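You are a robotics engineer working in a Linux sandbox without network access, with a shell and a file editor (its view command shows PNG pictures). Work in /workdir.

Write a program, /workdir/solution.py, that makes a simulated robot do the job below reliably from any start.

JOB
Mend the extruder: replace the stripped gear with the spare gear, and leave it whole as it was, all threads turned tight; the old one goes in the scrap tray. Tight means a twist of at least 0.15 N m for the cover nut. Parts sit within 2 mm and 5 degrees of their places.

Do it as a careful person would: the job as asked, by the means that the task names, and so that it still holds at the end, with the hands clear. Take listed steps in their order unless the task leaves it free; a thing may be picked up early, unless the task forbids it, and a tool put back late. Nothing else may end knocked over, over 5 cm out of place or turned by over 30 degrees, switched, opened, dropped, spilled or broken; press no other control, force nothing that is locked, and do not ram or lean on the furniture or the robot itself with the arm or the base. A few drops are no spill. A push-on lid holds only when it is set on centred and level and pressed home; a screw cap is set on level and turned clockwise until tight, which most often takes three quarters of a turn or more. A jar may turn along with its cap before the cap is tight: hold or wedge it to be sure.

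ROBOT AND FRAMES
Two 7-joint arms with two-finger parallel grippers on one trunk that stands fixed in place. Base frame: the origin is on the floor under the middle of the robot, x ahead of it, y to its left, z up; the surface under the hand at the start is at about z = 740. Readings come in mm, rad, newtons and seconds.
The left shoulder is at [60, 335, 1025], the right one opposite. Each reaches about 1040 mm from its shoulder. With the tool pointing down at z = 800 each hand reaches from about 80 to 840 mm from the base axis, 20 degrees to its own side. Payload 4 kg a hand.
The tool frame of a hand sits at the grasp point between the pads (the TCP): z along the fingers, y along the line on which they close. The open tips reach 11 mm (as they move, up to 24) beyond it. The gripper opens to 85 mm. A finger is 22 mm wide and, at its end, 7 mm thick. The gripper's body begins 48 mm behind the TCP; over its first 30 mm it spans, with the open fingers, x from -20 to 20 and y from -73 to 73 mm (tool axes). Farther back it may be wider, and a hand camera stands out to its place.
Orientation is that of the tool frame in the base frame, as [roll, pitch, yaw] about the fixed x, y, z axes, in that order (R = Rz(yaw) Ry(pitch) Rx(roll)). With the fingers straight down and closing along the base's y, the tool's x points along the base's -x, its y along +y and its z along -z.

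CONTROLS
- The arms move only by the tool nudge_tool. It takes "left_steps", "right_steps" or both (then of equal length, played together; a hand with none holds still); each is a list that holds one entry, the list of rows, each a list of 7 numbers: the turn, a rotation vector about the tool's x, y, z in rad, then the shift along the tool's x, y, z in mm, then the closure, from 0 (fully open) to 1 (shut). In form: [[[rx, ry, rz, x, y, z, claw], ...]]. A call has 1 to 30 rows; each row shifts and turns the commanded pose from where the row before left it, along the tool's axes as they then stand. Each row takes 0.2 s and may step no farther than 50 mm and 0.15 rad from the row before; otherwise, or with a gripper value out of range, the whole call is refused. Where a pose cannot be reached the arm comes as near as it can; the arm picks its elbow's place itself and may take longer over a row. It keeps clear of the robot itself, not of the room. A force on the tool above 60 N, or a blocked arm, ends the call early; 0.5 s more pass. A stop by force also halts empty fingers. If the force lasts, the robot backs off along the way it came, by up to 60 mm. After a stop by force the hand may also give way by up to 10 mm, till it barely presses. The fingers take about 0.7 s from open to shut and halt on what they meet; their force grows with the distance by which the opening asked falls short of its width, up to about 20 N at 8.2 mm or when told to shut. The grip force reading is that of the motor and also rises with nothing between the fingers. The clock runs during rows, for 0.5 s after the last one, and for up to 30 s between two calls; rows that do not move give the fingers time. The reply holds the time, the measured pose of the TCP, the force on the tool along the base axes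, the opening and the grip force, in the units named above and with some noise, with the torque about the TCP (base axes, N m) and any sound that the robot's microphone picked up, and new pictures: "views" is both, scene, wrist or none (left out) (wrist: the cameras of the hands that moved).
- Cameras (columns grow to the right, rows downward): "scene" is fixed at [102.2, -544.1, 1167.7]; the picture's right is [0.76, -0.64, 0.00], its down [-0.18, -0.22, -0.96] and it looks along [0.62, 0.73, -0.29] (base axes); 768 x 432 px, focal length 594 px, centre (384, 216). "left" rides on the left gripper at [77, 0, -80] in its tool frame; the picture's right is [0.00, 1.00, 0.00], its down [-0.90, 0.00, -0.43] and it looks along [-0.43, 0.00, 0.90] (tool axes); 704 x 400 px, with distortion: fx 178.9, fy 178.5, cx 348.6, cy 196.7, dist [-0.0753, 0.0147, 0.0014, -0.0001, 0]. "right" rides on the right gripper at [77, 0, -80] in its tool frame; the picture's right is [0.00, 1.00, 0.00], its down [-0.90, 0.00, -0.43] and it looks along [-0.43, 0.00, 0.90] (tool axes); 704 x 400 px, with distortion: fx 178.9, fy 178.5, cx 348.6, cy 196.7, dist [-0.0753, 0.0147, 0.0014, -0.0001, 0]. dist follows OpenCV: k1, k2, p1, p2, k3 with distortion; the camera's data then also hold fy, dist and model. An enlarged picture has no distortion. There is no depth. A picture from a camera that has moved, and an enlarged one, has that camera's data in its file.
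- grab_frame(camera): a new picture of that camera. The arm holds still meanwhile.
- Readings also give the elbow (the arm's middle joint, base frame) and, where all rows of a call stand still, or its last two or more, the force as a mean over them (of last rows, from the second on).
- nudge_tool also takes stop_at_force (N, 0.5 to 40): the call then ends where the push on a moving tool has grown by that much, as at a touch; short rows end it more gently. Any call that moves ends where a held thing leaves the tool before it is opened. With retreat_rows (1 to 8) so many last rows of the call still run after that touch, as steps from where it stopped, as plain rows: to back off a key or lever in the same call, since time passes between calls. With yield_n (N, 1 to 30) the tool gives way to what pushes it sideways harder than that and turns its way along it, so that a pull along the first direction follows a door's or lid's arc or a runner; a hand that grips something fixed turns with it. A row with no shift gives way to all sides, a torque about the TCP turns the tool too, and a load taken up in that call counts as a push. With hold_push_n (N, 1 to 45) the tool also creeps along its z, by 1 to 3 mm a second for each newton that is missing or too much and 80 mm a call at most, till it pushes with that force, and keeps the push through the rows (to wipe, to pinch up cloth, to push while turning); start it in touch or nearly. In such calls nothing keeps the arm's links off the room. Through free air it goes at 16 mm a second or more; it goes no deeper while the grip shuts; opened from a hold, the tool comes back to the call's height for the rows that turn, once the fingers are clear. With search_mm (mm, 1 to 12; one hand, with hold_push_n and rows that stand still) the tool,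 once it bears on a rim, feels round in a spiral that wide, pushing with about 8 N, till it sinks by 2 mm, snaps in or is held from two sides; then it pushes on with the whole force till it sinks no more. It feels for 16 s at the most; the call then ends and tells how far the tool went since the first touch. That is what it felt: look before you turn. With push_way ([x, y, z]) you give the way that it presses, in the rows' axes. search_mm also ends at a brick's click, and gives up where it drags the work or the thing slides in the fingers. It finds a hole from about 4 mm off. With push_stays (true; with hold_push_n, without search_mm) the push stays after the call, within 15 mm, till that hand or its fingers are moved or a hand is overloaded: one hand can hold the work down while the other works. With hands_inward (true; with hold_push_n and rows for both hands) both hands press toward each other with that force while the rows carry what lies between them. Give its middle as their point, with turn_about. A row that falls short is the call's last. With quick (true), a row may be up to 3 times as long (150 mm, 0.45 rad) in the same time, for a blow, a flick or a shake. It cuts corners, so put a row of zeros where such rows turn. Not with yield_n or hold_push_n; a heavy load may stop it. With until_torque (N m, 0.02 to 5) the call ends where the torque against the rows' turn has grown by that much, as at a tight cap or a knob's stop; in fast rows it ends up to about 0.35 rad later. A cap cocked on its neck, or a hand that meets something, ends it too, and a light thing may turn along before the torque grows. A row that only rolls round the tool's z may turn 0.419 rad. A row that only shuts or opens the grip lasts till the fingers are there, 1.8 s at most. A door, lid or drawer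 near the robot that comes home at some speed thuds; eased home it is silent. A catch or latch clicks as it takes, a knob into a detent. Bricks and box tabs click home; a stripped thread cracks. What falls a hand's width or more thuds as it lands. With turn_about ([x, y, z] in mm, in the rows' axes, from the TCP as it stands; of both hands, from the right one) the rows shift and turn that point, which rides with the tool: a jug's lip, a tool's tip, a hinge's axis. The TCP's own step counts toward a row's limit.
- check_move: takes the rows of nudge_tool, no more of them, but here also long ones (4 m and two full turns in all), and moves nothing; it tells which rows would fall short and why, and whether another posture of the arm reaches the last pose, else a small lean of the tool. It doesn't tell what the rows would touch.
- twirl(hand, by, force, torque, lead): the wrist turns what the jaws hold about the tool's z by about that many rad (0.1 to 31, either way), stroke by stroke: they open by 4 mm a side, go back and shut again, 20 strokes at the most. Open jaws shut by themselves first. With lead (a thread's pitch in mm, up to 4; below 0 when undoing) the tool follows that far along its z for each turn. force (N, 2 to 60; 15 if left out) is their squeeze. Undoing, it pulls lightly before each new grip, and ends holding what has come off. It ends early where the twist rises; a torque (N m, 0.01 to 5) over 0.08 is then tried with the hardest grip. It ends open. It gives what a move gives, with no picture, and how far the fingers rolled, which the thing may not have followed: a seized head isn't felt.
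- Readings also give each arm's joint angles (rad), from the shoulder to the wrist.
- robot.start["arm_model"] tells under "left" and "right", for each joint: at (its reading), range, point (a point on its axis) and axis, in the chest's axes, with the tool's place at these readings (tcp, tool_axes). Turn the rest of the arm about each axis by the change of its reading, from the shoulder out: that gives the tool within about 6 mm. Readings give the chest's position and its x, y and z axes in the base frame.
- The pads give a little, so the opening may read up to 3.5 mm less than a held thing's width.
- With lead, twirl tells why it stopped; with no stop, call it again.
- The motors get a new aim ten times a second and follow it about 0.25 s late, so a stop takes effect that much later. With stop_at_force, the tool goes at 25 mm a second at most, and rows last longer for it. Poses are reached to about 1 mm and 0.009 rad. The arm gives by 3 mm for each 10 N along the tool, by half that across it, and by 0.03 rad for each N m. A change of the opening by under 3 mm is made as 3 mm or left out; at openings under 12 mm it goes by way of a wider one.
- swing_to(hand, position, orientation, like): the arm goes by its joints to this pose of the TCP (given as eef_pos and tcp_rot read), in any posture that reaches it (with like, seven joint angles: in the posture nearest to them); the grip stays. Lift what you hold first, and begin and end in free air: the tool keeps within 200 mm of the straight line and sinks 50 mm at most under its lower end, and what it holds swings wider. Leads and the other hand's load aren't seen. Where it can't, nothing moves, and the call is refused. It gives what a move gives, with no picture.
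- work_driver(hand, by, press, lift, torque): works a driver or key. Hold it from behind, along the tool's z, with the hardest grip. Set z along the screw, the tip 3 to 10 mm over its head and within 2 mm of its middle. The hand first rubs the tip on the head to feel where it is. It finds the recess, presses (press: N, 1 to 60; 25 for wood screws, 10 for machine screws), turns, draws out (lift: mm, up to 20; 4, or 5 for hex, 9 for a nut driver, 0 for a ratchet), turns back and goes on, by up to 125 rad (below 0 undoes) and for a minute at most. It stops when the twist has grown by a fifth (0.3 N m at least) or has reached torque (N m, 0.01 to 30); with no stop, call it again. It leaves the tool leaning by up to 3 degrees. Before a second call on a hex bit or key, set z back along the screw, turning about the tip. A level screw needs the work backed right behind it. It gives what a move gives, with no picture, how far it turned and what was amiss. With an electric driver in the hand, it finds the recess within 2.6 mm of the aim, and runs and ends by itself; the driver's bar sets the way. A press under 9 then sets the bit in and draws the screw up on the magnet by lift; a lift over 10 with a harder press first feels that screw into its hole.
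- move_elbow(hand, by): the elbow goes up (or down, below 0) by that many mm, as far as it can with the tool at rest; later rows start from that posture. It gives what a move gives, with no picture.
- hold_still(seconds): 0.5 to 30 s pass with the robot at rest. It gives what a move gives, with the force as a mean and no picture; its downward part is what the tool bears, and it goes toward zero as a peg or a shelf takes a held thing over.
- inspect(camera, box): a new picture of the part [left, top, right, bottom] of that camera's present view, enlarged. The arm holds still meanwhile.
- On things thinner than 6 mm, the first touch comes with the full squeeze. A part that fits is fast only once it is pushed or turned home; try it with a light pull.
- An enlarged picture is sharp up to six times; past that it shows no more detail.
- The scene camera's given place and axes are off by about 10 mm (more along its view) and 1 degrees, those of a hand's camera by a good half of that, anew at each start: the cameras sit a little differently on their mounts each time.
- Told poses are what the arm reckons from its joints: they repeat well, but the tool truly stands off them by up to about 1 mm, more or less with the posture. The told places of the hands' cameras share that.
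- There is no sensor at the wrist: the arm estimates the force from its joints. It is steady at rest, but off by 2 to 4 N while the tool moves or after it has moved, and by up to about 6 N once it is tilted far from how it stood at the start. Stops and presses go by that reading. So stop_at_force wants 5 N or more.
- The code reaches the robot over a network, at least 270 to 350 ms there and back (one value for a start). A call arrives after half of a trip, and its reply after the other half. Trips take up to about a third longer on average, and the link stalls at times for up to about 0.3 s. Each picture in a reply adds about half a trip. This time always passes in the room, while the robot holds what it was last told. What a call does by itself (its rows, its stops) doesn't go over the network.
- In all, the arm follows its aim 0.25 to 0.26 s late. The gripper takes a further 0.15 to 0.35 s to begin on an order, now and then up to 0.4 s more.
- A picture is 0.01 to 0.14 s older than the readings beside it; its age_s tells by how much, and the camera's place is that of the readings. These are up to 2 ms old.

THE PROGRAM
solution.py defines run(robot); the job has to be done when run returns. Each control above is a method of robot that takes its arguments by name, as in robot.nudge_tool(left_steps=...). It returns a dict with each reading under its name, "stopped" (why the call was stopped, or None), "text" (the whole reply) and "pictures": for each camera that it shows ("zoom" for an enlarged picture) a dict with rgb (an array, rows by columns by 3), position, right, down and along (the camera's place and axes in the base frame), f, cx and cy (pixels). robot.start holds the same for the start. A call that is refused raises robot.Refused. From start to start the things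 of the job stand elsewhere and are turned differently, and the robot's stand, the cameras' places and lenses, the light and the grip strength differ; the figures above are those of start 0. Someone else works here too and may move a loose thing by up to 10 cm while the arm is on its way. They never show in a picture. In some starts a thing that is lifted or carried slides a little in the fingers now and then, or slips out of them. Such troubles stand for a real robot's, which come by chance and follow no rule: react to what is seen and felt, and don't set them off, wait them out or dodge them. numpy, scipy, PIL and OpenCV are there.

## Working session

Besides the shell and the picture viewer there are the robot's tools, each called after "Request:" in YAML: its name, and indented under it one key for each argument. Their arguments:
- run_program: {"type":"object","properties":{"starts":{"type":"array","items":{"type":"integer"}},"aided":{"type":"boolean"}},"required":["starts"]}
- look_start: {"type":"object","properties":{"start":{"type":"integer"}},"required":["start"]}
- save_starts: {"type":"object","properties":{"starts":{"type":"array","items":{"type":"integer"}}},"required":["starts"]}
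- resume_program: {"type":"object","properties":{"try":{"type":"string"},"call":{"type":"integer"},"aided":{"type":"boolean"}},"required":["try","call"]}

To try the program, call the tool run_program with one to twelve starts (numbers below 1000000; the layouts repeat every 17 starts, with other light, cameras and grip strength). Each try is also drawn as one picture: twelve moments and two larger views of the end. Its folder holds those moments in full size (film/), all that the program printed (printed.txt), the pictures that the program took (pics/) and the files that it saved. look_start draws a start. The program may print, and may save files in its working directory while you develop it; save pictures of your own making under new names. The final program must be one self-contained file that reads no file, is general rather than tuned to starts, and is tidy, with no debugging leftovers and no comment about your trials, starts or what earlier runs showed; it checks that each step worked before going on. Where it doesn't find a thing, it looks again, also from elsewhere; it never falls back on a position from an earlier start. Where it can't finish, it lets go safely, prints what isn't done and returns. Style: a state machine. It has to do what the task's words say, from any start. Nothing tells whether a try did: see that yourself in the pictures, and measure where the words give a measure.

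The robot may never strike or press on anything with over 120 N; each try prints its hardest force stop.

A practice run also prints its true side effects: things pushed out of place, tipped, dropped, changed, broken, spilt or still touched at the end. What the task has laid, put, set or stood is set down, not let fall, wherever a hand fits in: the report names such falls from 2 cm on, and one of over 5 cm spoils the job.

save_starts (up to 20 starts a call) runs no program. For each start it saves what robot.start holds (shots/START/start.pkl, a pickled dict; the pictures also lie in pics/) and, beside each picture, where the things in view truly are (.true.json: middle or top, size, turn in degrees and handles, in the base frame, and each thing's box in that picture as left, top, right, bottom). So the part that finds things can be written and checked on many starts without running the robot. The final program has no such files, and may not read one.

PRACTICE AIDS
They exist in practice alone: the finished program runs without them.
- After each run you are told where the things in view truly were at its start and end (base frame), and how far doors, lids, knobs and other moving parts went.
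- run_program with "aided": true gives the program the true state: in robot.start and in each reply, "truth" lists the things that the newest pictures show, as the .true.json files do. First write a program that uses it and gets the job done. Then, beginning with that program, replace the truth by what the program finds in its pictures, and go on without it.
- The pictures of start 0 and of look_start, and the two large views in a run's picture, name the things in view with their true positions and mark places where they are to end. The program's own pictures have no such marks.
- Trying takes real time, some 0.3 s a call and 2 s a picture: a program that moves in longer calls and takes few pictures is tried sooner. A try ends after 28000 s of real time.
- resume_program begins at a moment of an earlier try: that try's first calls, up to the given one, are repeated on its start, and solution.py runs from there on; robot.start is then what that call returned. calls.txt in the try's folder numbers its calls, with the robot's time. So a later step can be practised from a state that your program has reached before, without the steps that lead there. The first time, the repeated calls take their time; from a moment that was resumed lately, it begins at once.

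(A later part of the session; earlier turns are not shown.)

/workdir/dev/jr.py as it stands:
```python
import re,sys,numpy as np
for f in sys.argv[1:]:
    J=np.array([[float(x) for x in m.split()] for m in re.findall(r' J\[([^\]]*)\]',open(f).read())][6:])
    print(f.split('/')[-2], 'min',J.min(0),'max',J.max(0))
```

Request:
run_program:
  starts: [64,65,66,67,68,69,70,71,72,73,74,75]

```text
start 64: the program ran to its end; ended at 1507 s after 490 calls; force stops 0; side effects: none; picture: runs/045_start64/film.png
truly, at the start (base frame, mm): spare gear middle [492.0, -105.0, 759.0], turned -142.0 degrees; extruder cover middle [681.0, -26.0, 825.0], turned -90.0 degrees; cover nut middle [681.0, 19.0, 837.0], turned -90.0 degrees; cover nut middle [681.0, -71.0, 837.0], turned -90.0 degrees; stripped gear middle [681.0, -36.0, 808.0], turned -84.0 degrees; scrap tray top [725.0, 101.0, 744.0], turned -126.0 degrees; yellow fuse middle [655.0, -324.0, 756.0], turned -90.0 degrees; red fuse middle [655.0, -369.0, 756.0], turned -90.0 degrees
truly, at the end (base frame, mm): spare gear middle [681.0, -36.0, 808.0], turned -144.0 degrees; extruder cover middle [681.0, -26.0, 825.0], turned -90.0 degrees; cover nut middle [681.0, 19.0, 837.0], turned 51.0 degrees; cover nut middle [681.0, -71.0, 837.0], turned -127.0 degrees; stripped gear middle [722.0, 99.0, 763.0], turned -88.0 degrees; scrap tray top [725.0, 101.0, 744.0], turned -126.0 degrees; yellow fuse middle [655.0, -324.0, 756.0], turned -90.0 degrees; red fuse middle [655.0, -369.0, 756.0], turned -90.0 degrees; wireless module middle [655.0, -414.0, 754.0], turned -90.0 degrees; blue motor driver middle [707.0, -324.0, 759.0], turned -90.0 degrees; gold motor driver middle [707.0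, -369.0, 759.0], turned -90.0 degrees; blue motor driver middle [707.0, -414.0, 759.0], turned -90.0 degrees; blue motor driver middle [707.0, -459.0, 759.0], turned -90.0 degrees
lift_cover: the cover slipped out of the fingers
scrap_gear: the stripped gear does not stand where it was set down
fit_gear: the spare gear is not where it was
fit_cover: the cover slipped out of the fingers
The extruder is mended.
clock 1507.1 calls 490 pics 99 cpu 60

start 65: the program ran to its end; ended at 1345 s after 428 calls; force stops 0; side effects: none; picture: runs/045_start65/film.png
truly, at the start (base frame, mm): spare gear middle [470.0, -70.0, 759.0], turned 162.0 degrees; extruder cover middle [631.0, 23.0, 825.0], turned -90.0 degrees; cover nut middle [631.0, 68.0, 837.0], turned -90.0 degrees; cover nut middle [631.0, -22.0, 837.0], turned -90.0 degrees; stripped gear middle [631.0, 13.0, 808.0], turned -84.0 degrees; scrap tray top [631.0, 239.0, 744.0], turned 90.0 degrees; yellow fuse middle [605.0, -274.0, 756.0], turned -90.0 degrees; scrap tray middle [631.0, 239.0, 749.0], turned -90.0 degrees; red fuse middle [605.0, -319.0, 756.0], turned -90.0 degrees; blue motor driver middle [657.0, -274.0, 759.0], turned -90.0 degrees; gold motor driver middle [657.0, -319.0, 759.0], turned -90.0 degrees; wireless module middle [605.0, -364.0, 754.0], turned -90.0 degrees; blue motor driver middle [657.0, -364.0, 759.0], turned -90.0 degrees; blue motor driver middle [657.0, -409.0, 759.0], turned -90.0 degrees; extruder leaflet middle [862.0, -92.0, 873.0], turned -87.0 degrees
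truly, at the end (base frame, mm): spare gear middle [631.0, 13.0, 808.0], turned -180.0 degrees; extruder cover middle [631.0, 23.0, 825.0], turned -90.0 degrees; cover nut middle [631.0, 68.0, 837.0], turned 56.0 degrees; cover nut middle [631.0, -21.0, 837.0], turned -120.0 degrees; stripped gear middle [630.0, 238.0, 763.0], turned -131.0 degrees; scrap tray top [631.0, 239.0, 744.0], turned 90.0 degrees; red fuse middle [605.0, -319.0, 756.0], turned -90.0 degrees; yellow fuse middle [605.0, -274.0, 756.0], turned -90.0 degrees; wireless module middle [605.0, -364.0, 754.0], turned -90.0 degrees; scrap tray middle [631.0, 239.0, 749.0], turned -90.0 degrees; gold motor driver middle [657.0, -319.0, 759.0], turned -90.0 degrees; blue motor driver middle [657.0, -274.0, 759.0], turned -90.0 degrees; blue motor driver middle [657.0, -364.0, 759.0], turned -90.0 degrees; blue motor driver middle [657.0, -409.0, 759.0], turned -90.0 degrees
scrap_gear: the stripped gear slipped out of the fingers
The extruder is mended.
clock 1344.8 calls 428 pics 88 cpu 47

start 66: the program ran to its end; ended at 1259 s after 368 calls; force stops 0; side effects: none; picture: runs/045_start66/film.png
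truly, at the start (base frame, mm): spare gear middle [698.0, -148.0, 759.0], turned -94.0 degrees; extruder cover middle [631.0, -26.0, 825.0], turned -90.0 degrees; cover nut middle [631.0, 19.0, 837.0], turned -90.0 degrees; cover nut middle [631.0, -71.0, 837.0], turned -90.0 degrees; stripped gear middle [631.0, -36.0, 808.0], turned -84.0 degrees; scrap tray top [631.0, 189.0, 744.0], turned 90.0 degrees; yellow fuse middle [605.0, -324.0, 756.0], turned -90.0 degrees; red fuse middle [605.0, -369.0, 756.0], turned -90.0 degrees; blue motor driver middle [657.0, -324.0, 759.0], turned -90.0 degrees; gold motor driver middle [657.0, -369.0, 759.0], turned -90.0 degrees; wireless module middle [605.0, -414.0, 754.0], turned -90.0 degrees; blue motor driver middle [657.0, -414.0, 759.0], turned -90.0 degrees; scrap tray middle [631.0, 189.0, 749.0], turned -90.0 degrees; blue motor driver middle [657.0, -459.0, 759.0], turned -90.0 degrees
truly, at the end (base frame, mm): spare gear middle [631.0, -36.0, 808.0], turned -108.0 degrees; extruder cover middle [631.0, -26.0, 825.0], turned -90.0 degrees; cover nut middle [631.0, 19.0, 837.0], turned -130.0 degrees; cover nut middle [631.0, -71.0, 837.0], turned -130.0 degrees; stripped gear middle [630.0, 188.0, 763.0], turned -108.0 degrees; scrap tray top [631.0, 189.0, 744.0], turned 90.0 degrees; yellow fuse middle [605.0, -324.0, 756.0], turned -90.0 degrees; red fuse middle [605.0, -369.0, 756.0], turned -90.0 degrees; wireless module middle [605.0, -414.0, 754.0], turned -90.0 degrees; blue motor driver middle [657.0, -324.0, 759.0], turned -90.0 degrees; gold motor driver middle [657.0, -369.0, 759.0], turned -90.0 degrees; scrap tray middle [631.0, 189.0, 749.0], turned -90.0 degrees; blue motor driver middle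 [657.0, -414.0, 759.0], turned -90.0 degrees; blue motor driver middle [657.0, -459.0, 759.0], turned -90.0 degrees
The extruder is mended.
clock 1259.1 calls 368 pics 71 cpu 25

start 67: the program ran to its end; ended at 1271 s after 377 calls; force stops 0; side effects: none; picture: runs/045_start67/film.png
truly, at the start (base frame, mm): spare gear middle [392.0, -243.0, 759.0], turned -178.0 degrees; extruder cover middle [581.0, -76.0, 825.0], turned -90.0 degrees; cover nut middle [581.0, -31.0, 837.0], turned -90.0 degrees; cover nut middle [581.0, -121.0, 837.0], turned -90.0 degrees; stripped gear middle [581.0, -86.0, 808.0], turned -84.0 degrees; scrap tray top [581.0, 139.0, 744.0], turned 90.0 degrees; scrap tray middle [581.0, 139.0, 749.0], turned -90.0 degrees; yellow fuse middle [555.0, -374.0, 756.0], turned -90.0 degrees; blue motor driver middle [607.0, -374.0, 759.0], turned -90.0 degrees; red fuse middle [555.0, -419.0, 756.0], turned -90.0 degrees; gold motor driver middle [607.0, -419.0, 759.0], turned -90.0 degrees; wireless module middle [555.0, -464.0, 754.0], turned -90.0 degrees; extruder leaflet middle [824.0, 36.0, 873.0], turned -104.0 degrees; blue motor driver middle [607.0, -464.0, 759.0], turned -90.0 degrees; blue motor driver middle [607.0, -509.0, 759.0], turned -90.0 degrees
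truly, at the end (base frame, mm): spare gear middle [581.0, -86.0, 808.0], turned -180.0 degrees; extruder cover middle [581.0, -76.0, 825.0], turned -90.0 degrees; cover nut middle [581.0, -31.0, 837.0], turned -129.0 degrees; cover nut middle [581.0, -121.0, 837.0], turned -127.0 degrees; stripped gear middle [581.0, 138.0, 763.0], turned -108.0 degrees; scrap tray top [581.0, 139.0, 744.0], turned 90.0 degrees; yellow fuse middle [555.0, -374.0, 756.0], turned -90.0 degrees; red fuse middle [555.0, -419.0, 756.0], turned -90.0 degrees; blue motor driver middle [607.0, -374.0, 759.0], turned -90.0 degrees; wireless module middle [555.0, -464.0, 754.0], turned -90.0 degrees; gold motor driver middle [607.0, -419.0, 759.0], turned -90.0 degrees; scrap tray middle [581.0, 139.0, 749.0], turned -90.0 degrees; blue motor driver middle [607.0, -464.0, 759.0], turned -90.0 degrees; blue motor driver middle [607.0, -509.0, 759.0], turned -90.0 degrees
The extruder is mended.
clock 1270.5 calls 377 pics 76 cpu 26

start 68: the program ran to its end; ended at 1278 s after 378 calls; force stops 0; side effects: none; picture: runs/045_start68/film.png
truly, at the start (base frame, mm): spare gear middle [706.0, -97.0, 759.0], turned -147.0 degrees; extruder cover middle [631.0, 24.0, 825.0], turned -90.0 degrees; cover nut middle [631.0, 69.0, 837.0], turned -90.0 degrees; cover nut middle [631.0, -21.0, 837.0], turned -90.0 degrees; stripped gear middle [631.0, 14.0, 808.0], turned -84.0 degrees; scrap tray top [594.0, 160.0, 744.0], turned -10.0 degrees; scrap tray middle [594.0, 160.0, 749.0], turned 170.0 degrees; yellow fuse middle [605.0, -274.0, 756.0], turned -90.0 degrees; red fuse middle [605.0, -319.0, 756.0], turned -90.0 degrees; blue motor driver middle [657.0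, -274.0, 759.0], turned -90.0 degrees; wireless module middle [605.0, -364.0, 754.0], turned -90.0 degrees; gold motor driver middle [657.0, -319.0, 759.0], turned -90.0 degrees; blue motor driver middle [657.0, -364.0, 759.0], turned -90.0 degrees
truly, at the end (base frame, mm): spare gear middle [631.0, 14.0, 808.0], turned -156.0 degrees; extruder cover middle [631.0, 24.0, 825.0], turned -90.0 degrees; cover nut middle [631.0, 69.0, 837.0], turned 43.0 degrees; cover nut middle [631.0, -21.0, 837.0], turned -130.0 degrees; stripped gear middle [594.0, 159.0, 763.0], turned -100.0 degrees; scrap tray top [594.0, 160.0, 744.0], turned -10.0 degrees; red fuse middle [605.0, -319.0, 756.0], turned -90.0 degrees; yellow fuse middle [605.0, -274.0, 756.0], turned -90.0 degrees; wireless module middle [605.0, -364.0, 754.0], turned -90.0 degrees; scrap tray middle [594.0, 160.0, 749.0], turned 170.0 degrees; gold motor driver middle [657.0, -319.0, 759.0], turned -90.0 degrees; blue motor driver middle [657.0, -274.0, 759.0], turned -90.0 degrees; blue motor driver middle [657.0, -364.0, 759.0], turned -90.0 degrees; blue motor driver middle [657.0, -409.0, 759.0], turned -90.0 degrees
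The extruder is mended.
clock 1278.0 calls 378 pics 72 cpu 25

start 69: the program ran to its end; ended at 1254 s after 367 calls; force stops 0; side effects: none; picture: runs/045_start69/film.png
truly, at the start (base frame, mm): spare gear middle [605.0, -215.0, 759.0], turned 43.0 degrees; extruder cover middle [581.0, -76.0, 825.0], turned -90.0 degrees; cover nut middle [581.0, -31.0, 837.0], turned -90.0 degrees; cover nut middle [581.0, -121.0, 837.0], turned -90.0 degrees; stripped gear middle [581.0, -86.0, 808.0], turned -84.0 degrees; scrap tray top [561.0, 58.0, 744.0], turned 88.0 degrees; scrap tray middle [561.0, 58.0, 749.0], turned -92.0 degrees; yellow fuse middle [555.0, -374.0, 756.0], turned -90.0 degrees; red fuse middle [555.0, -419.0, 756.0], turned -90.0 degrees; blue motor driver middle [607.0, -374.0, 759.0], turned -90.0 degrees
truly, at the end (base frame, mm): spare gear middle [581.0, -87.0, 808.0], turned 36.0 degrees; extruder cover middle [582.0, -76.0, 825.0], turned -90.0 degrees; cover nut middle [581.0, -31.0, 837.0], turned -128.0 degrees; cover nut middle [581.0, -121.0, 837.0], turned -129.0 degrees; stripped gear middle [559.0, 58.0, 763.0], turned -99.0 degrees; scrap tray top [561.0, 58.0, 744.0], turned 88.0 degrees; yellow fuse middle [555.0, -374.0, 756.0], turned -90.0 degrees; red fuse middle [555.0, -419.0, 756.0], turned -90.0 degrees; blue motor driver middle [607.0, -374.0, 759.0], turned -90.0 degrees; wireless module middle [555.0, -464.0, 754.0], turned -90.0 degrees; gold motor driver middle [607.0, -419.0, 759.0], turned -90.0 degrees; blue motor driver middle [607.0, -464.0, 759.0], turned -90.0 degrees; blue motor driver middle [607.0, -509.0, 759.0], turned -90.0 degrees; scrap tray middle [561.0,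 58.0, 749.0], turned -92.0 degrees
The extruder is mended.
clock 1253.7 calls 367 pics 71 cpu 25

start 70: the program ran to its end; ended at 1230 s after 365 calls; force stops 0; side effects: none; picture: runs/045_start70/film.png
truly, at the start (base frame, mm): spare gear middle [706.0, -243.0, 759.0], turned 172.0 degrees; extruder cover middle [631.0, -126.0, 825.0], turned -90.0 degrees; cover nut middle [631.0, -81.0, 837.0], turned -90.0 degrees; cover nut middle [631.0, -171.0, 837.0], turned -90.0 degrees; stripped gear middle [631.0, -136.0, 808.0], turned -84.0 degrees; scrap tray top [631.0, 89.0, 744.0], turned 90.0 degrees; yellow fuse middle [605.0, -424.0, 756.0], turned -90.0 degrees; scrap tray middle [631.0, 89.0, 749.0], turned -90.0 degrees; red fuse middle [605.0, -469.0, 756.0], turned -90.0 degrees; blue motor driver middle [657.0, -424.0, 759.0], turned -90.0 degrees; gold motor driver middle [657.0, -469.0, 759.0], turned -90.0 degrees; wireless module middle [605.0, -514.0, 754.0], turned -90.0 degrees; blue motor driver middle [657.0, -514.0, 759.0], turned -90.0 degrees; blue motor driver middle [657.0, -559.0, 759.0], turned -90.0 degrees
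truly, at the end (base frame, mm): spare gear middle [631.0, -136.0, 808.0], turned 156.0 degrees; extruder cover middle [631.0, -126.0, 825.0], turned -90.0 degrees; cover nut middle [631.0, -81.0, 837.0], turned -112.0 degrees; cover nut middle [631.0, -171.0, 837.0], turned -112.0 degrees; stripped gear middle [631.0, 90.0, 763.0], turned -50.0 degrees; scrap tray top [631.0, 89.0, 744.0], turned 90.0 degrees; yellow fuse middle [605.0, -424.0, 756.0], turned -90.0 degrees; red fuse middle [605.0, -469.0, 756.0], turned -90.0 degrees; blue motor driver middle [657.0, -424.0, 759.0], turned -90.0 degrees; wireless module middle [605.0, -514.0, 754.0], turned -90.0 degrees; gold motor driver middle [657.0, -469.0, 759.0], turned -90.0 degrees; scrap tray middle [631.0, 89.0, 749.0], turned -90.0 degrees; blue motor driver middle [657.0, -514.0, 759.0], turned -90.0 degrees
The extruder is mended.
clock 1230.0 calls 365 pics 71 cpu 25

start 71: the program ran to its end; ended at 1320 s after 384 calls; force stops 0; side effects: none; picture: runs/045_start71/film.png
truly, at the start (base frame, mm): spare gear middle [665.0, 32.0, 759.0], turned -109.0 degrees; extruder cover middle [681.0, -76.0, 825.0], turned -90.0 degrees; cover nut middle [681.0, -31.0, 837.0], turned -90.0 degrees; cover nut middle [681.0, -121.0, 837.0], turned -90.0 degrees; stripped gear middle [681.0, -86.0, 808.0], turned -84.0 degrees; scrap tray top [681.0, 139.0, 744.0], turned 90.0 degrees; blue motor driver middle [707.0, -374.0, 759.0], turned -90.0 degrees; scrap tray middle [681.0, 139.0, 749.0], turned -90.0 degrees; wireless module middle [655.0, -464.0, 754.0], turned -90.0 degrees; gold motor driver middle [707.0, -419.0, 759.0], turned -90.0 degrees; blue motor driver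 middle [707.0, -464.0, 759.0], turned -90.0 degrees
truly, at the end (base frame, mm): spare gear middle [681.0, -86.0, 808.0], turned -96.0 degrees; extruder cover middle [681.0, -76.0, 825.0], turned -90.0 degrees; cover nut middle [681.0, -31.0, 837.0], turned -133.0 degrees; cover nut middle [681.0, -121.0, 837.0], turned -133.0 degrees; stripped gear middle [686.0, 145.0, 762.0], turned -158.0 degrees; scrap tray top [681.0, 139.0, 744.0], turned 90.0 degrees; wireless module middle [655.0, -464.0, 754.0], turned -90.0 degrees; blue motor driver middle [707.0, -374.0, 759.0], turned -90.0 degrees; gold motor driver middle [707.0, -419.0, 759.0], turned -90.0 degrees; scrap tray middle [681.0, 139.0, 749.0], turned -90.0 degrees; blue motor driver middle [707.0, -464.0, 759.0], turned -90.0 degrees
scrap_gear: the stripped gear does not stand where it was set down
The extruder is mended.
clock 1319.9 calls 384 pics 75 cpu 32

start 72: the program ran to its end; ended at 1361 s after 409 calls; force stops 0; side effects: none; picture: runs/045_start72/film.png
truly, at the start (base frame, mm): spare gear middle [790.0, -192.0, 759.0], turned 173.0 degrees; extruder cover middle [681.0, -26.0, 825.0], turned -90.0 degrees; cover nut middle [681.0, 19.0, 837.0], turned -90.0 degrees; cover nut middle [681.0, -71.0, 837.0], turned -90.0 degrees; stripped gear middle [681.0, -36.0, 808.0], turned -84.0 degrees; scrap tray top [725.0, 103.0, 744.0], turned -64.0 degrees; yellow fuse middle [655.0, -324.0, 756.0], turned -90.0 degrees; blue motor driver middle [707.0, -324.0, 759.0], turned -90.0 degrees; wireless module middle [655.0, -414.0, 754.0], turned -90.0 degrees; gold motor driver middle [707.0, -369.0, 759.0], turned -90.0 degrees; blue motor driver middle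 [707.0, -414.0, 759.0], turned -90.0 degrees; blue motor driver middle [707.0, -459.0, 759.0], turned -90.0 degrees
truly, at the end (base frame, mm): spare gear middle [681.0, -36.0, 808.0], turned 144.0 degrees; extruder cover middle [681.0, -26.0, 825.0], turned -90.0 degrees; cover nut middle [681.0, 19.0, 837.0], turned 53.0 degrees; cover nut middle [681.0, -71.0, 837.0], turned -31.0 degrees; stripped gear middle [719.0, 99.0, 763.0], turned -90.0 degrees; scrap tray top [725.0, 103.0, 744.0], turned -64.0 degrees; yellow fuse middle [655.0, -324.0, 756.0], turned -90.0 degrees; wireless module middle [655.0, -414.0, 754.0], turned -90.0 degrees; blue motor driver middle [707.0, -324.0, 759.0], turned -90.0 degrees; gold motor driver middle [707.0, -369.0, 759.0], turned -90.0 degrees; blue motor driver middle [707.0, -414.0, 759.0], turned -90.0 degrees; blue motor driver middle [707.0, -459.0, 759.0], turned -90.0 degrees
scrap_gear: the stripped gear does not stand where it was set down
screw_on: the fingers did not close on the cover nut
The extruder is mended.
clock 1361.3 calls 409 pics 80 cpu 37

start 73: the program ran to its end; ended at 1245 s after 351 calls; force stops 0; side effects: none; picture: runs/045_start73/film.png
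truly, at the start (base frame, mm): spare gear middle [707.0, -247.0, 759.0], turned -8.0 degrees; extruder cover middle [631.0, -76.0, 825.0], turned -90.0 degrees; cover nut middle [631.0, -31.0, 837.0], turned -90.0 degrees; cover nut middle [631.0, -121.0, 837.0], turned -90.0 degrees; stripped gear middle [631.0, -86.0, 808.0], turned -84.0 degrees; scrap tray top [631.0, 139.0, 744.0], turned 90.0 degrees; scrap tray middle [631.0, 139.0, 749.0], turned -90.0 degrees; yellow fuse middle [605.0, -374.0, 756.0], turned -90.0 degrees
truly, at the end (base frame, mm): spare gear middle [631.0, -86.0, 808.0], turned -24.0 degrees; extruder cover middle [632.0, -76.0, 825.0], turned -90.0 degrees; cover nut middle [631.0, -31.0, 837.0], turned -118.0 degrees; cover nut middle [631.0, -121.0, 837.0], turned -118.0 degrees; stripped gear middle [631.0, 138.0, 763.0], turned -96.0 degrees; scrap tray top [631.0, 139.0, 744.0], turned 90.0 degrees; yellow fuse middle [605.0, -374.0, 756.0], turned -90.0 degrees; red fuse middle [605.0, -419.0, 756.0], turned -90.0 degrees; wireless module middle [605.0, -464.0, 754.0], turned -90.0 degrees; blue motor driver middle [657.0, -374.0, 759.0], turned -90.0 degrees; gold motor driver middle [657.0, -419.0, 759.0], turned -90.0 degrees; scrap tray middle [631.0, 139.0, 749.0], turned -90.0 degrees; blue motor driver middle [657.0, -464.0, 759.0], turned -90.0 degrees; blue motor driver middle [657.0, -509.0, 759.0], turned -90.0 degrees
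The extruder is mended.
clock 1244.4 calls 351 pics 69 cpu 25

start 74: the program ran to its end; ended at 1272 s after 378 calls; force stops 0; side effects: none; picture: runs/045_start74/film.png
truly, at the start (base frame, mm): spare gear middle [623.0, -120.0, 759.0], turned 135.0 degrees; extruder cover middle [631.0, -27.0, 825.0], turned -90.0 degrees; cover nut middle [631.0, 18.0, 837.0], turned -90.0 degrees; cover nut middle [631.0, -72.0, 837.0], turned -90.0 degrees; stripped gear middle [631.0, -37.0, 808.0], turned -84.0 degrees; scrap tray top [658.0, 99.0, 744.0], turned 162.0 degrees; scrap tray middle [658.0, 99.0, 749.0], turned -18.0 degrees; red fuse middle [605.0, -369.0, 756.0], turned -90.0 degrees; blue motor driver middle [657.0, -324.0, 759.0], turned -90.0 degrees; wireless module middle [605.0, -414.0, 754.0], turned -90.0 degrees; gold motor driver middle [657.0, -369.0, 759.0], turned -90.0 degrees
truly, at the end (base frame, mm): spare gear middle [631.0, -37.0, 808.0], turned 180.0 degrees; extruder cover middle [631.0, -27.0, 825.0], turned -90.0 degrees; cover nut middle [631.0, 19.0, 837.0], turned -134.0 degrees; cover nut middle [631.0, -72.0, 837.0], turned -132.0 degrees; stripped gear middle [657.0, 100.0, 763.0], turned -108.0 degrees; scrap tray top [658.0, 99.0, 744.0], turned 162.0 degrees; red fuse middle [605.0, -369.0, 756.0], turned -90.0 degrees; wireless module middle [605.0, -414.0, 754.0], turned -90.0 degrees; blue motor driver middle [657.0, -324.0, 759.0], turned -90.0 degrees; gold motor driver middle [657.0, -369.0, 759.0], turned -90.0 degrees; blue motor driver middle [657.0, -414.0, 759.0], turned -90.0 degrees; blue motor driver middle [657.0, -459.0, 759.0], turned -90.0 degrees; scrap tray middle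 [658.0, 99.0, 749.0], turned -18.0 degrees
The extruder is mended.
clock 1272.1 calls 378 pics 76 cpu 27

start 75: the program ran to its end; ended at 1295 s after 396 calls; force stops 0; side effects: none; picture: runs/045_start75/film.png
truly, at the start (base frame, mm): spare gear middle [399.0, 96.0, 759.0], turned -85.0 degrees; extruder cover middle [581.0, 73.0, 825.0], turned -90.0 degrees; cover nut middle [581.0, 118.0, 837.0], turned -90.0 degrees; cover nut middle [581.0, 28.0, 837.0], turned -90.0 degrees; stripped gear middle [581.0, 63.0, 808.0], turned -84.0 degrees; scrap tray top [581.0, 289.0, 744.0], turned 90.0 degrees; scrap tray middle [581.0, 289.0, 749.0], turned -90.0 degrees; yellow fuse middle [555.0, -224.0, 756.0], turned -90.0 degrees; red fuse middle [555.0, -269.0, 756.0], turned -90.0 degrees; blue motor driver middle [607.0, -224.0, 759.0], turned -90.0 degrees; gold motor driver middle [607.0, -269.0, 759.0], turned -90.0 degrees; wireless module middle [555.0, -314.0, 754.0], turned -90.0 degrees; blue motor driver middle [607.0, -314.0, 759.0], turned -90.0 degrees; extruder leaflet middle [815.0, 202.0, 873.0], turned -94.0 degrees; blue motor driver middle [607.0, -359.0, 759.0], turned -90.0 degrees
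truly, at the end (base frame, mm): spare gear middle [581.0, 63.0, 808.0], turned -60.0 degrees; extruder cover middle [582.0, 74.0, 825.0], turned -90.0 degrees; cover nut middle [581.0, 118.0, 837.0], turned 41.0 degrees; cover nut middle [581.0, 28.0, 837.0], turned -147.0 degrees; stripped gear middle [580.0, 288.0, 763.0], turned -108.0 degrees; scrap tray top [581.0, 288.0, 744.0], turned 90.0 degrees; red fuse middle [555.0, -269.0, 756.0], turned -90.0 degrees; wireless module middle [555.0, -314.0, 754.0], turned -90.0 degrees; yellow fuse middle [555.0, -224.0, 756.0], turned -90.0 degrees; scrap tray middle [581.0, 288.0, 749.0], turned -90.0 degrees; blue motor driver middle [607.0, -314.0, 759.0], turned -90.0 degrees; gold motor driver middle [607.0, -269.0, 759.0], turned -90.0 degrees; blue motor driver middle [607.0, -359.0, 759.0], turned -90.0 degrees; blue motor driver middle [607.0, -224.0, 759.0], turned -90.0 degrees
The extruder is mended.
clock 1295.0 calls 396 pics 78 cpu 26
```

```bash
cd /workdir/dev; python jr.py ../runs/045*/log.txt; grep -B1 "MISS\|SHORT" ../runs/045*/log.txt | grep -v "^--" | sed -E 's/.*start([0-9]+).log.txt./\1 /; s/ F \[.*J\[/ J[/' | cut -c1-150 | head -30; grep -B16 -A14 "did not close" ../runs/045_start72/log.txt | sed -E 's/ J\[.*\]//' | cut -c1-170
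```

```text
045_start64 min [-0.98  0.09 -1.68  0.34 -1.83  0.49 -2.84] max [1.28 1.36 2.   2.05 0.93 1.76 2.92]
045_start65 min [-0.93  0.1  -1.86  0.5  -0.98  0.64 -2.89] max [0.85 1.19 1.16 1.84 1.   1.64 2.75]
045_start66 min [-0.92  0.11 -1.83  0.54 -0.53  0.71 -2.93] max [0.7  1.33 0.64 1.84 1.15 1.62 2.77]
045_start67 min [-0.9   0.11 -1.85  0.53 -0.59  0.42 -2.92] max [0.81 1.19 0.74 2.19 1.06 1.61 2.83]
045_start68 min [-0.99  0.1  -1.9   0.48 -1.    0.57 -2.88] max [0.85 1.21 1.18 1.88 1.02 1.62 2.77]
045_start69 min [-0.95  0.1  -1.78  0.56 -0.6   0.54 -2.92] max [0.81 1.14 0.74 1.89 1.08 1.59 2.83]
045_start70 min [-0.88  0.11 -1.89  0.55 -0.58  0.6  -2.88] max [0.65 1.28 0.7  1.84 1.2  1.64 2.85]
045_start71 min [-0.99  0.09 -1.6   0.27 -0.69  0.74 -2.78] max [0.86 1.31 0.86 1.87 1.11 1.68 2.77]
045_start72 min [-0.95  0.08 -1.74  0.27 -0.8   0.81 -2.85] max [0.67 1.27 0.88 1.86 0.93 1.62 2.78]
045_start73 min [-0.88  0.1  -1.9   0.36 -0.55  0.64 -2.86] max [0.69 1.2  0.67 1.85 1.02 1.64 2.79]
045_start74 min [-0.96  0.11 -1.73  0.53 -0.54  0.69 -2.93] max [0.69 1.32 0.63 1.85 1.15 1.63 2.79]
045_start75 min [-1.    0.11 -1.92  0.57 -1.06  0.61 -2.94] max [0.96 1.18 1.32 1.95 1.02 1.68 2.83]
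64 !!! SETBACK the cover slipped out of the fingers
64    MISS [13.2 -5.   1.5] stretch 616
64 338 t950 r fit_cover>put_home>insert>release>move  [680.7, -24.6, 875.6] y-1.57 J[0.55 1.11 0.42 0.57 -0.38 1.49 1.24]   
64    MISS [-0.4  0.  -2.7] stretch 710
65 !!! SETBACK the stripped gear slipped out of the fingers
65    MISS [ -0.9 -40.3   1. ] stretch 610
65 291 t823 l fit_cover>put_home>insert>release>move  [630.3, 22.9, 872.2] y1.58 J[0.46 0.96 -0.07 0.88 0.06 1.29 1.04]   
65    MISS [-0.4  0.2 -2.6] stretch 669
67 174 t666 l scrap_gear>set_down>release>move  [580.8, 137.7, 814.2] y0.53 J[0.08 0.88 -0.49 1.40 0.44 0.98 1.95]   
67    MISS [-0.2 -1.2 -2.4] stretch 566
67 228 t743 r fit_cover>put_home>insert>release>move  [579.7, -75.2, 874.0] y-1.57 J[0.42 0.78 -0.07 1.25 0.06 1.10 1.08]   
67    MISS [-1.1  0.7 -2.7] stretch 603
69 218 t725 r fit_cover>put_home>insert>release>move  [581.6, -77.6, 872.5] y-1.58 J[0.45 0.79 0.00 1.24 0.00 1.12 1.11]   
69    MISS [-0.5 -1.  -2.9] stretch 605
70 189 t674 r fit_gear>put_home>insert>release>move  [629.6, -135.4, 859.2] y-0.83 J[0.11 0.92 -0.47 1.13 0.40 1.20 1.74]   
70    MISS [-0.8 -0.1 -2.9] stretch 621
71 140 t627 l scrap_gear>reach_for>travel>move  [674.8, -83.7, 881.5] y2.41 J[0.77 1.07 0.62 0.73 -0.62 1.23 0.39]   
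71    MISS [-2.  -0.9 -1.6] stretch 691
72 244 t785 r fit_cover>put_home>insert>release>move  [681.2, -26.6, 873.4] y-1.57 J[0.44 1.12 -0.07 0.53 0.07 1.50 1.10]   
72    MISS [ 0.1 -0.9 -3. ] stretch 713
72 341 t1086 r screw_on>put_home>take>reach_for>use>stand_by>move  [391.9, -301.1, 1021.7] y-0.50 J[-0.95 0.69 -1.74 1.81 0.68 1.49 1.74]   
72    MISS [ 1.9 -1.1  1.7] stretch 450
73 218 t739 r fit_cover>put_home>insert>release>move  [631.7, -77.5, 871.8] y-1.57 J[0.41 0.90 -0.02 1.02 0.02 1.22 1.14]   
73    MISS [-0.2 -0.7 -2.8] stretch 647
74 229 t744 r fit_cover>put_home>insert>release>move  [630.7, -27.7, 873.8] y-1.57 J[0.45 0.96 -0.10 0.89 0.08 1.29 1.04]   
74    MISS [-0.2 -0.1 -2.7] stretch 668
75 89 t325 r unscrew>twirl_off>park>set_down>release>move  [683.7, -157.7, 792.6] y-0.53 J[0.09 1.09 -0.46 0.97 0.46 1.17 2.11]   
75    MISS [-0.2 -0.2 -3.3] stretch 652
75 226 t717 l fit_cover>put_home>insert>release>move  [581.5, 74.3, 871.6] y1.57 J[0.11 0.91 -0.74 1.23 0.61 1.21 0.71]   
75    MISS [ 0.3 -0.3 -3.1] stretch 602
   246 FIT fit_freely cover q0.76 [681.  -25.6 826.8] y90.1 l0.7 moved [-0.3  0.7 -0.5] 
   246 FIT fit_freely cover q0.76 [681.  -25.5 827. ] y90.1 l0.8 moved [-0.3  0.7 -8.3] 
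   246 FIT fit_freely cover q0.33 [678.6 -21.3 845.4] y90.2 l0.3 moved [-2.6  4.9  2.1] 
=== STATE screw_on after call 246
247 t789 r screw_on>put_home>take>reach_for>rise>move  [681.0, -26.5, 884.1] y-1.57 F [-1.0, -0.5, 0.0] Tz 0.12 w 41.1 0.1   
248 t790 r screw_on>put_home>take>reach_for>open  [681.1, -26.5, 884.2] y-1.57 F [-1.2, -0.6, 0.4] Tz 0.15 w 38.1 0.0   
249 t793 r screw_on>put_home>take>reach_for>travel>move  [591.2, -141.3, 885.4] y-0.53 F [-0.3, -0.2, 0.0] Tz 0.15 w 38.1 0.2   
   251 FIT measure cover nut q0.83 [ 592.3 -141.5  749.5] y-30.0 l0.0 moved [ 0.3  0.5 -0.3] 
252 t796 r screw_on>put_home>take>reach_for>move  [592.1, -141.0, 801.7] y-0.52 F [-2.2, -0.4, 2.4] Tz 0.11 w 38.1 0.1   
   254 FIT measure cover nut q0.87 [ 592.6 -141.3  749.3] y-30.0 l0.0 moved [ 0.4  0.2 -0.2] 
255 t800 r screw_on>put_home>take>reach_for>lower>move  [592.9, -141.8, 791.6] y-0.53 F [-2.0, -0.9, -0.1] Tz 0.14 w 38.1 0.1   
256 t801 r screw_on>put_home>take>reach_for>lower>move  [592.7, -140.8, 789.8] y-0.52 F [-1.9, 1.1, 0.3] Tz 0.01 w 38.1 0.1   
257 t803 r screw_on>put_home>take>reach_for>lower>feel {'stop_at_force': 6} [592.7, -142.0, 768.6] y-0.52 F [-1.0, -0.2, 0.2] Tz -0.1 w 38.1 0.0   
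258 t804 r screw_on>put_home>take>reach_for>lower>feel {'stop_at_force': 6} [591.3, -140.5, 765.7] y-0.53 F [-1.3, 0.2, 0.7] Tz 0.06 w 38.1 0.1   
259 t806 r screw_on>put_home>take>grasp>shut  [592.0, -141.2, 766.0] y-0.53 F [-0.8, -0.2, -0.3] Tz 0.05 w 0.0 28.3   
260 t808 r screw_on>put_home>take>grasp>open  [592.0, -141.2, 766.0] y-0.53 F [-0.8, -0.2, -0.2] Tz 0.1 w 38.1 0.0   
!!! SETBACK the fingers did not close on the cover nut
261 t810 r let_go>rise>move  [590.9, -141.0, 883.0] y-0.53 F [0.5, 0.5, 0.5] Tz -0.04 w 38.1 0.0   
=== RECOVER after call 261
262 t811 r recover>find_again>search>travel>move  [622.5, -141.1, 940.9] y-0.30 F [-0.2, -0.3, -0.7] Tz 0.18 w 38.1 0.1   
   264 SPOTS cover nut [[588, 98], [660, -132], [718, -384], [662, -336]]
   266 FIT anyhow cover nut q0.86 [ 659.8 -131.1  748.2] y-68.8 l1.7 moved [ 0.9 -0.1 -2.2] 
267 t819 r recover>find_again>search>spot_anyhow>examine>close_views>travel>move  [660.0, -131.4, 885.0] y-0.30 F [-1.2, -0.7, 0.1] Tz -0.01 w 38.1 0.1   
270 t823 r recover>find_again>search>spot_anyhow>examine>close_views>travel>wind_to>roll  [660.3, -131.4, 885.4] y-1.91 F [-1.0, -0.6, 0.2] Tz -0.03 w 38.1 0.1   
271 t824 r recover>find_again>search>spot_anyhow>examine>close_views>travel>move  [659.5, -131.3, 884.5] y-1.90 F [-1.4, -0.9, 0.5] Tz -0.03 w 38.1 0.0   
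272 t825 r recover>find_again>search>spot_anyhow>examine>close_views>travel>move  [659.9, -131.3, 827.6] y-1.90 F [-1.9, 0.9, 1.9] Tz 0.19 w 38.1 0.1   
   269 FIT anyhow cover nut q0.76 [ 659.7 -131.3  747.7] y-1.4 l1.9 moved [ 0.2  0.1 -0.7] 
   274 FIT anyhow cover nut q0.64 [ 654.4 -141.5  731.6] y0.3 l27.6 moved [-1.3 -2.5 -5.2] 
   EXAMINE cover nut True [ 658.6 -132.   750. ] y-1.4 l1.1 up 1.00
=== STATE screw_on after call 274
275 t832 r screw_on>put_home>take>reach_for>rise>move  [660.4, -131.0, 883.9] y-1.90 F [-1.2, -1.5, -0.4] Tz 0.03 w 38.1 0.0   
```

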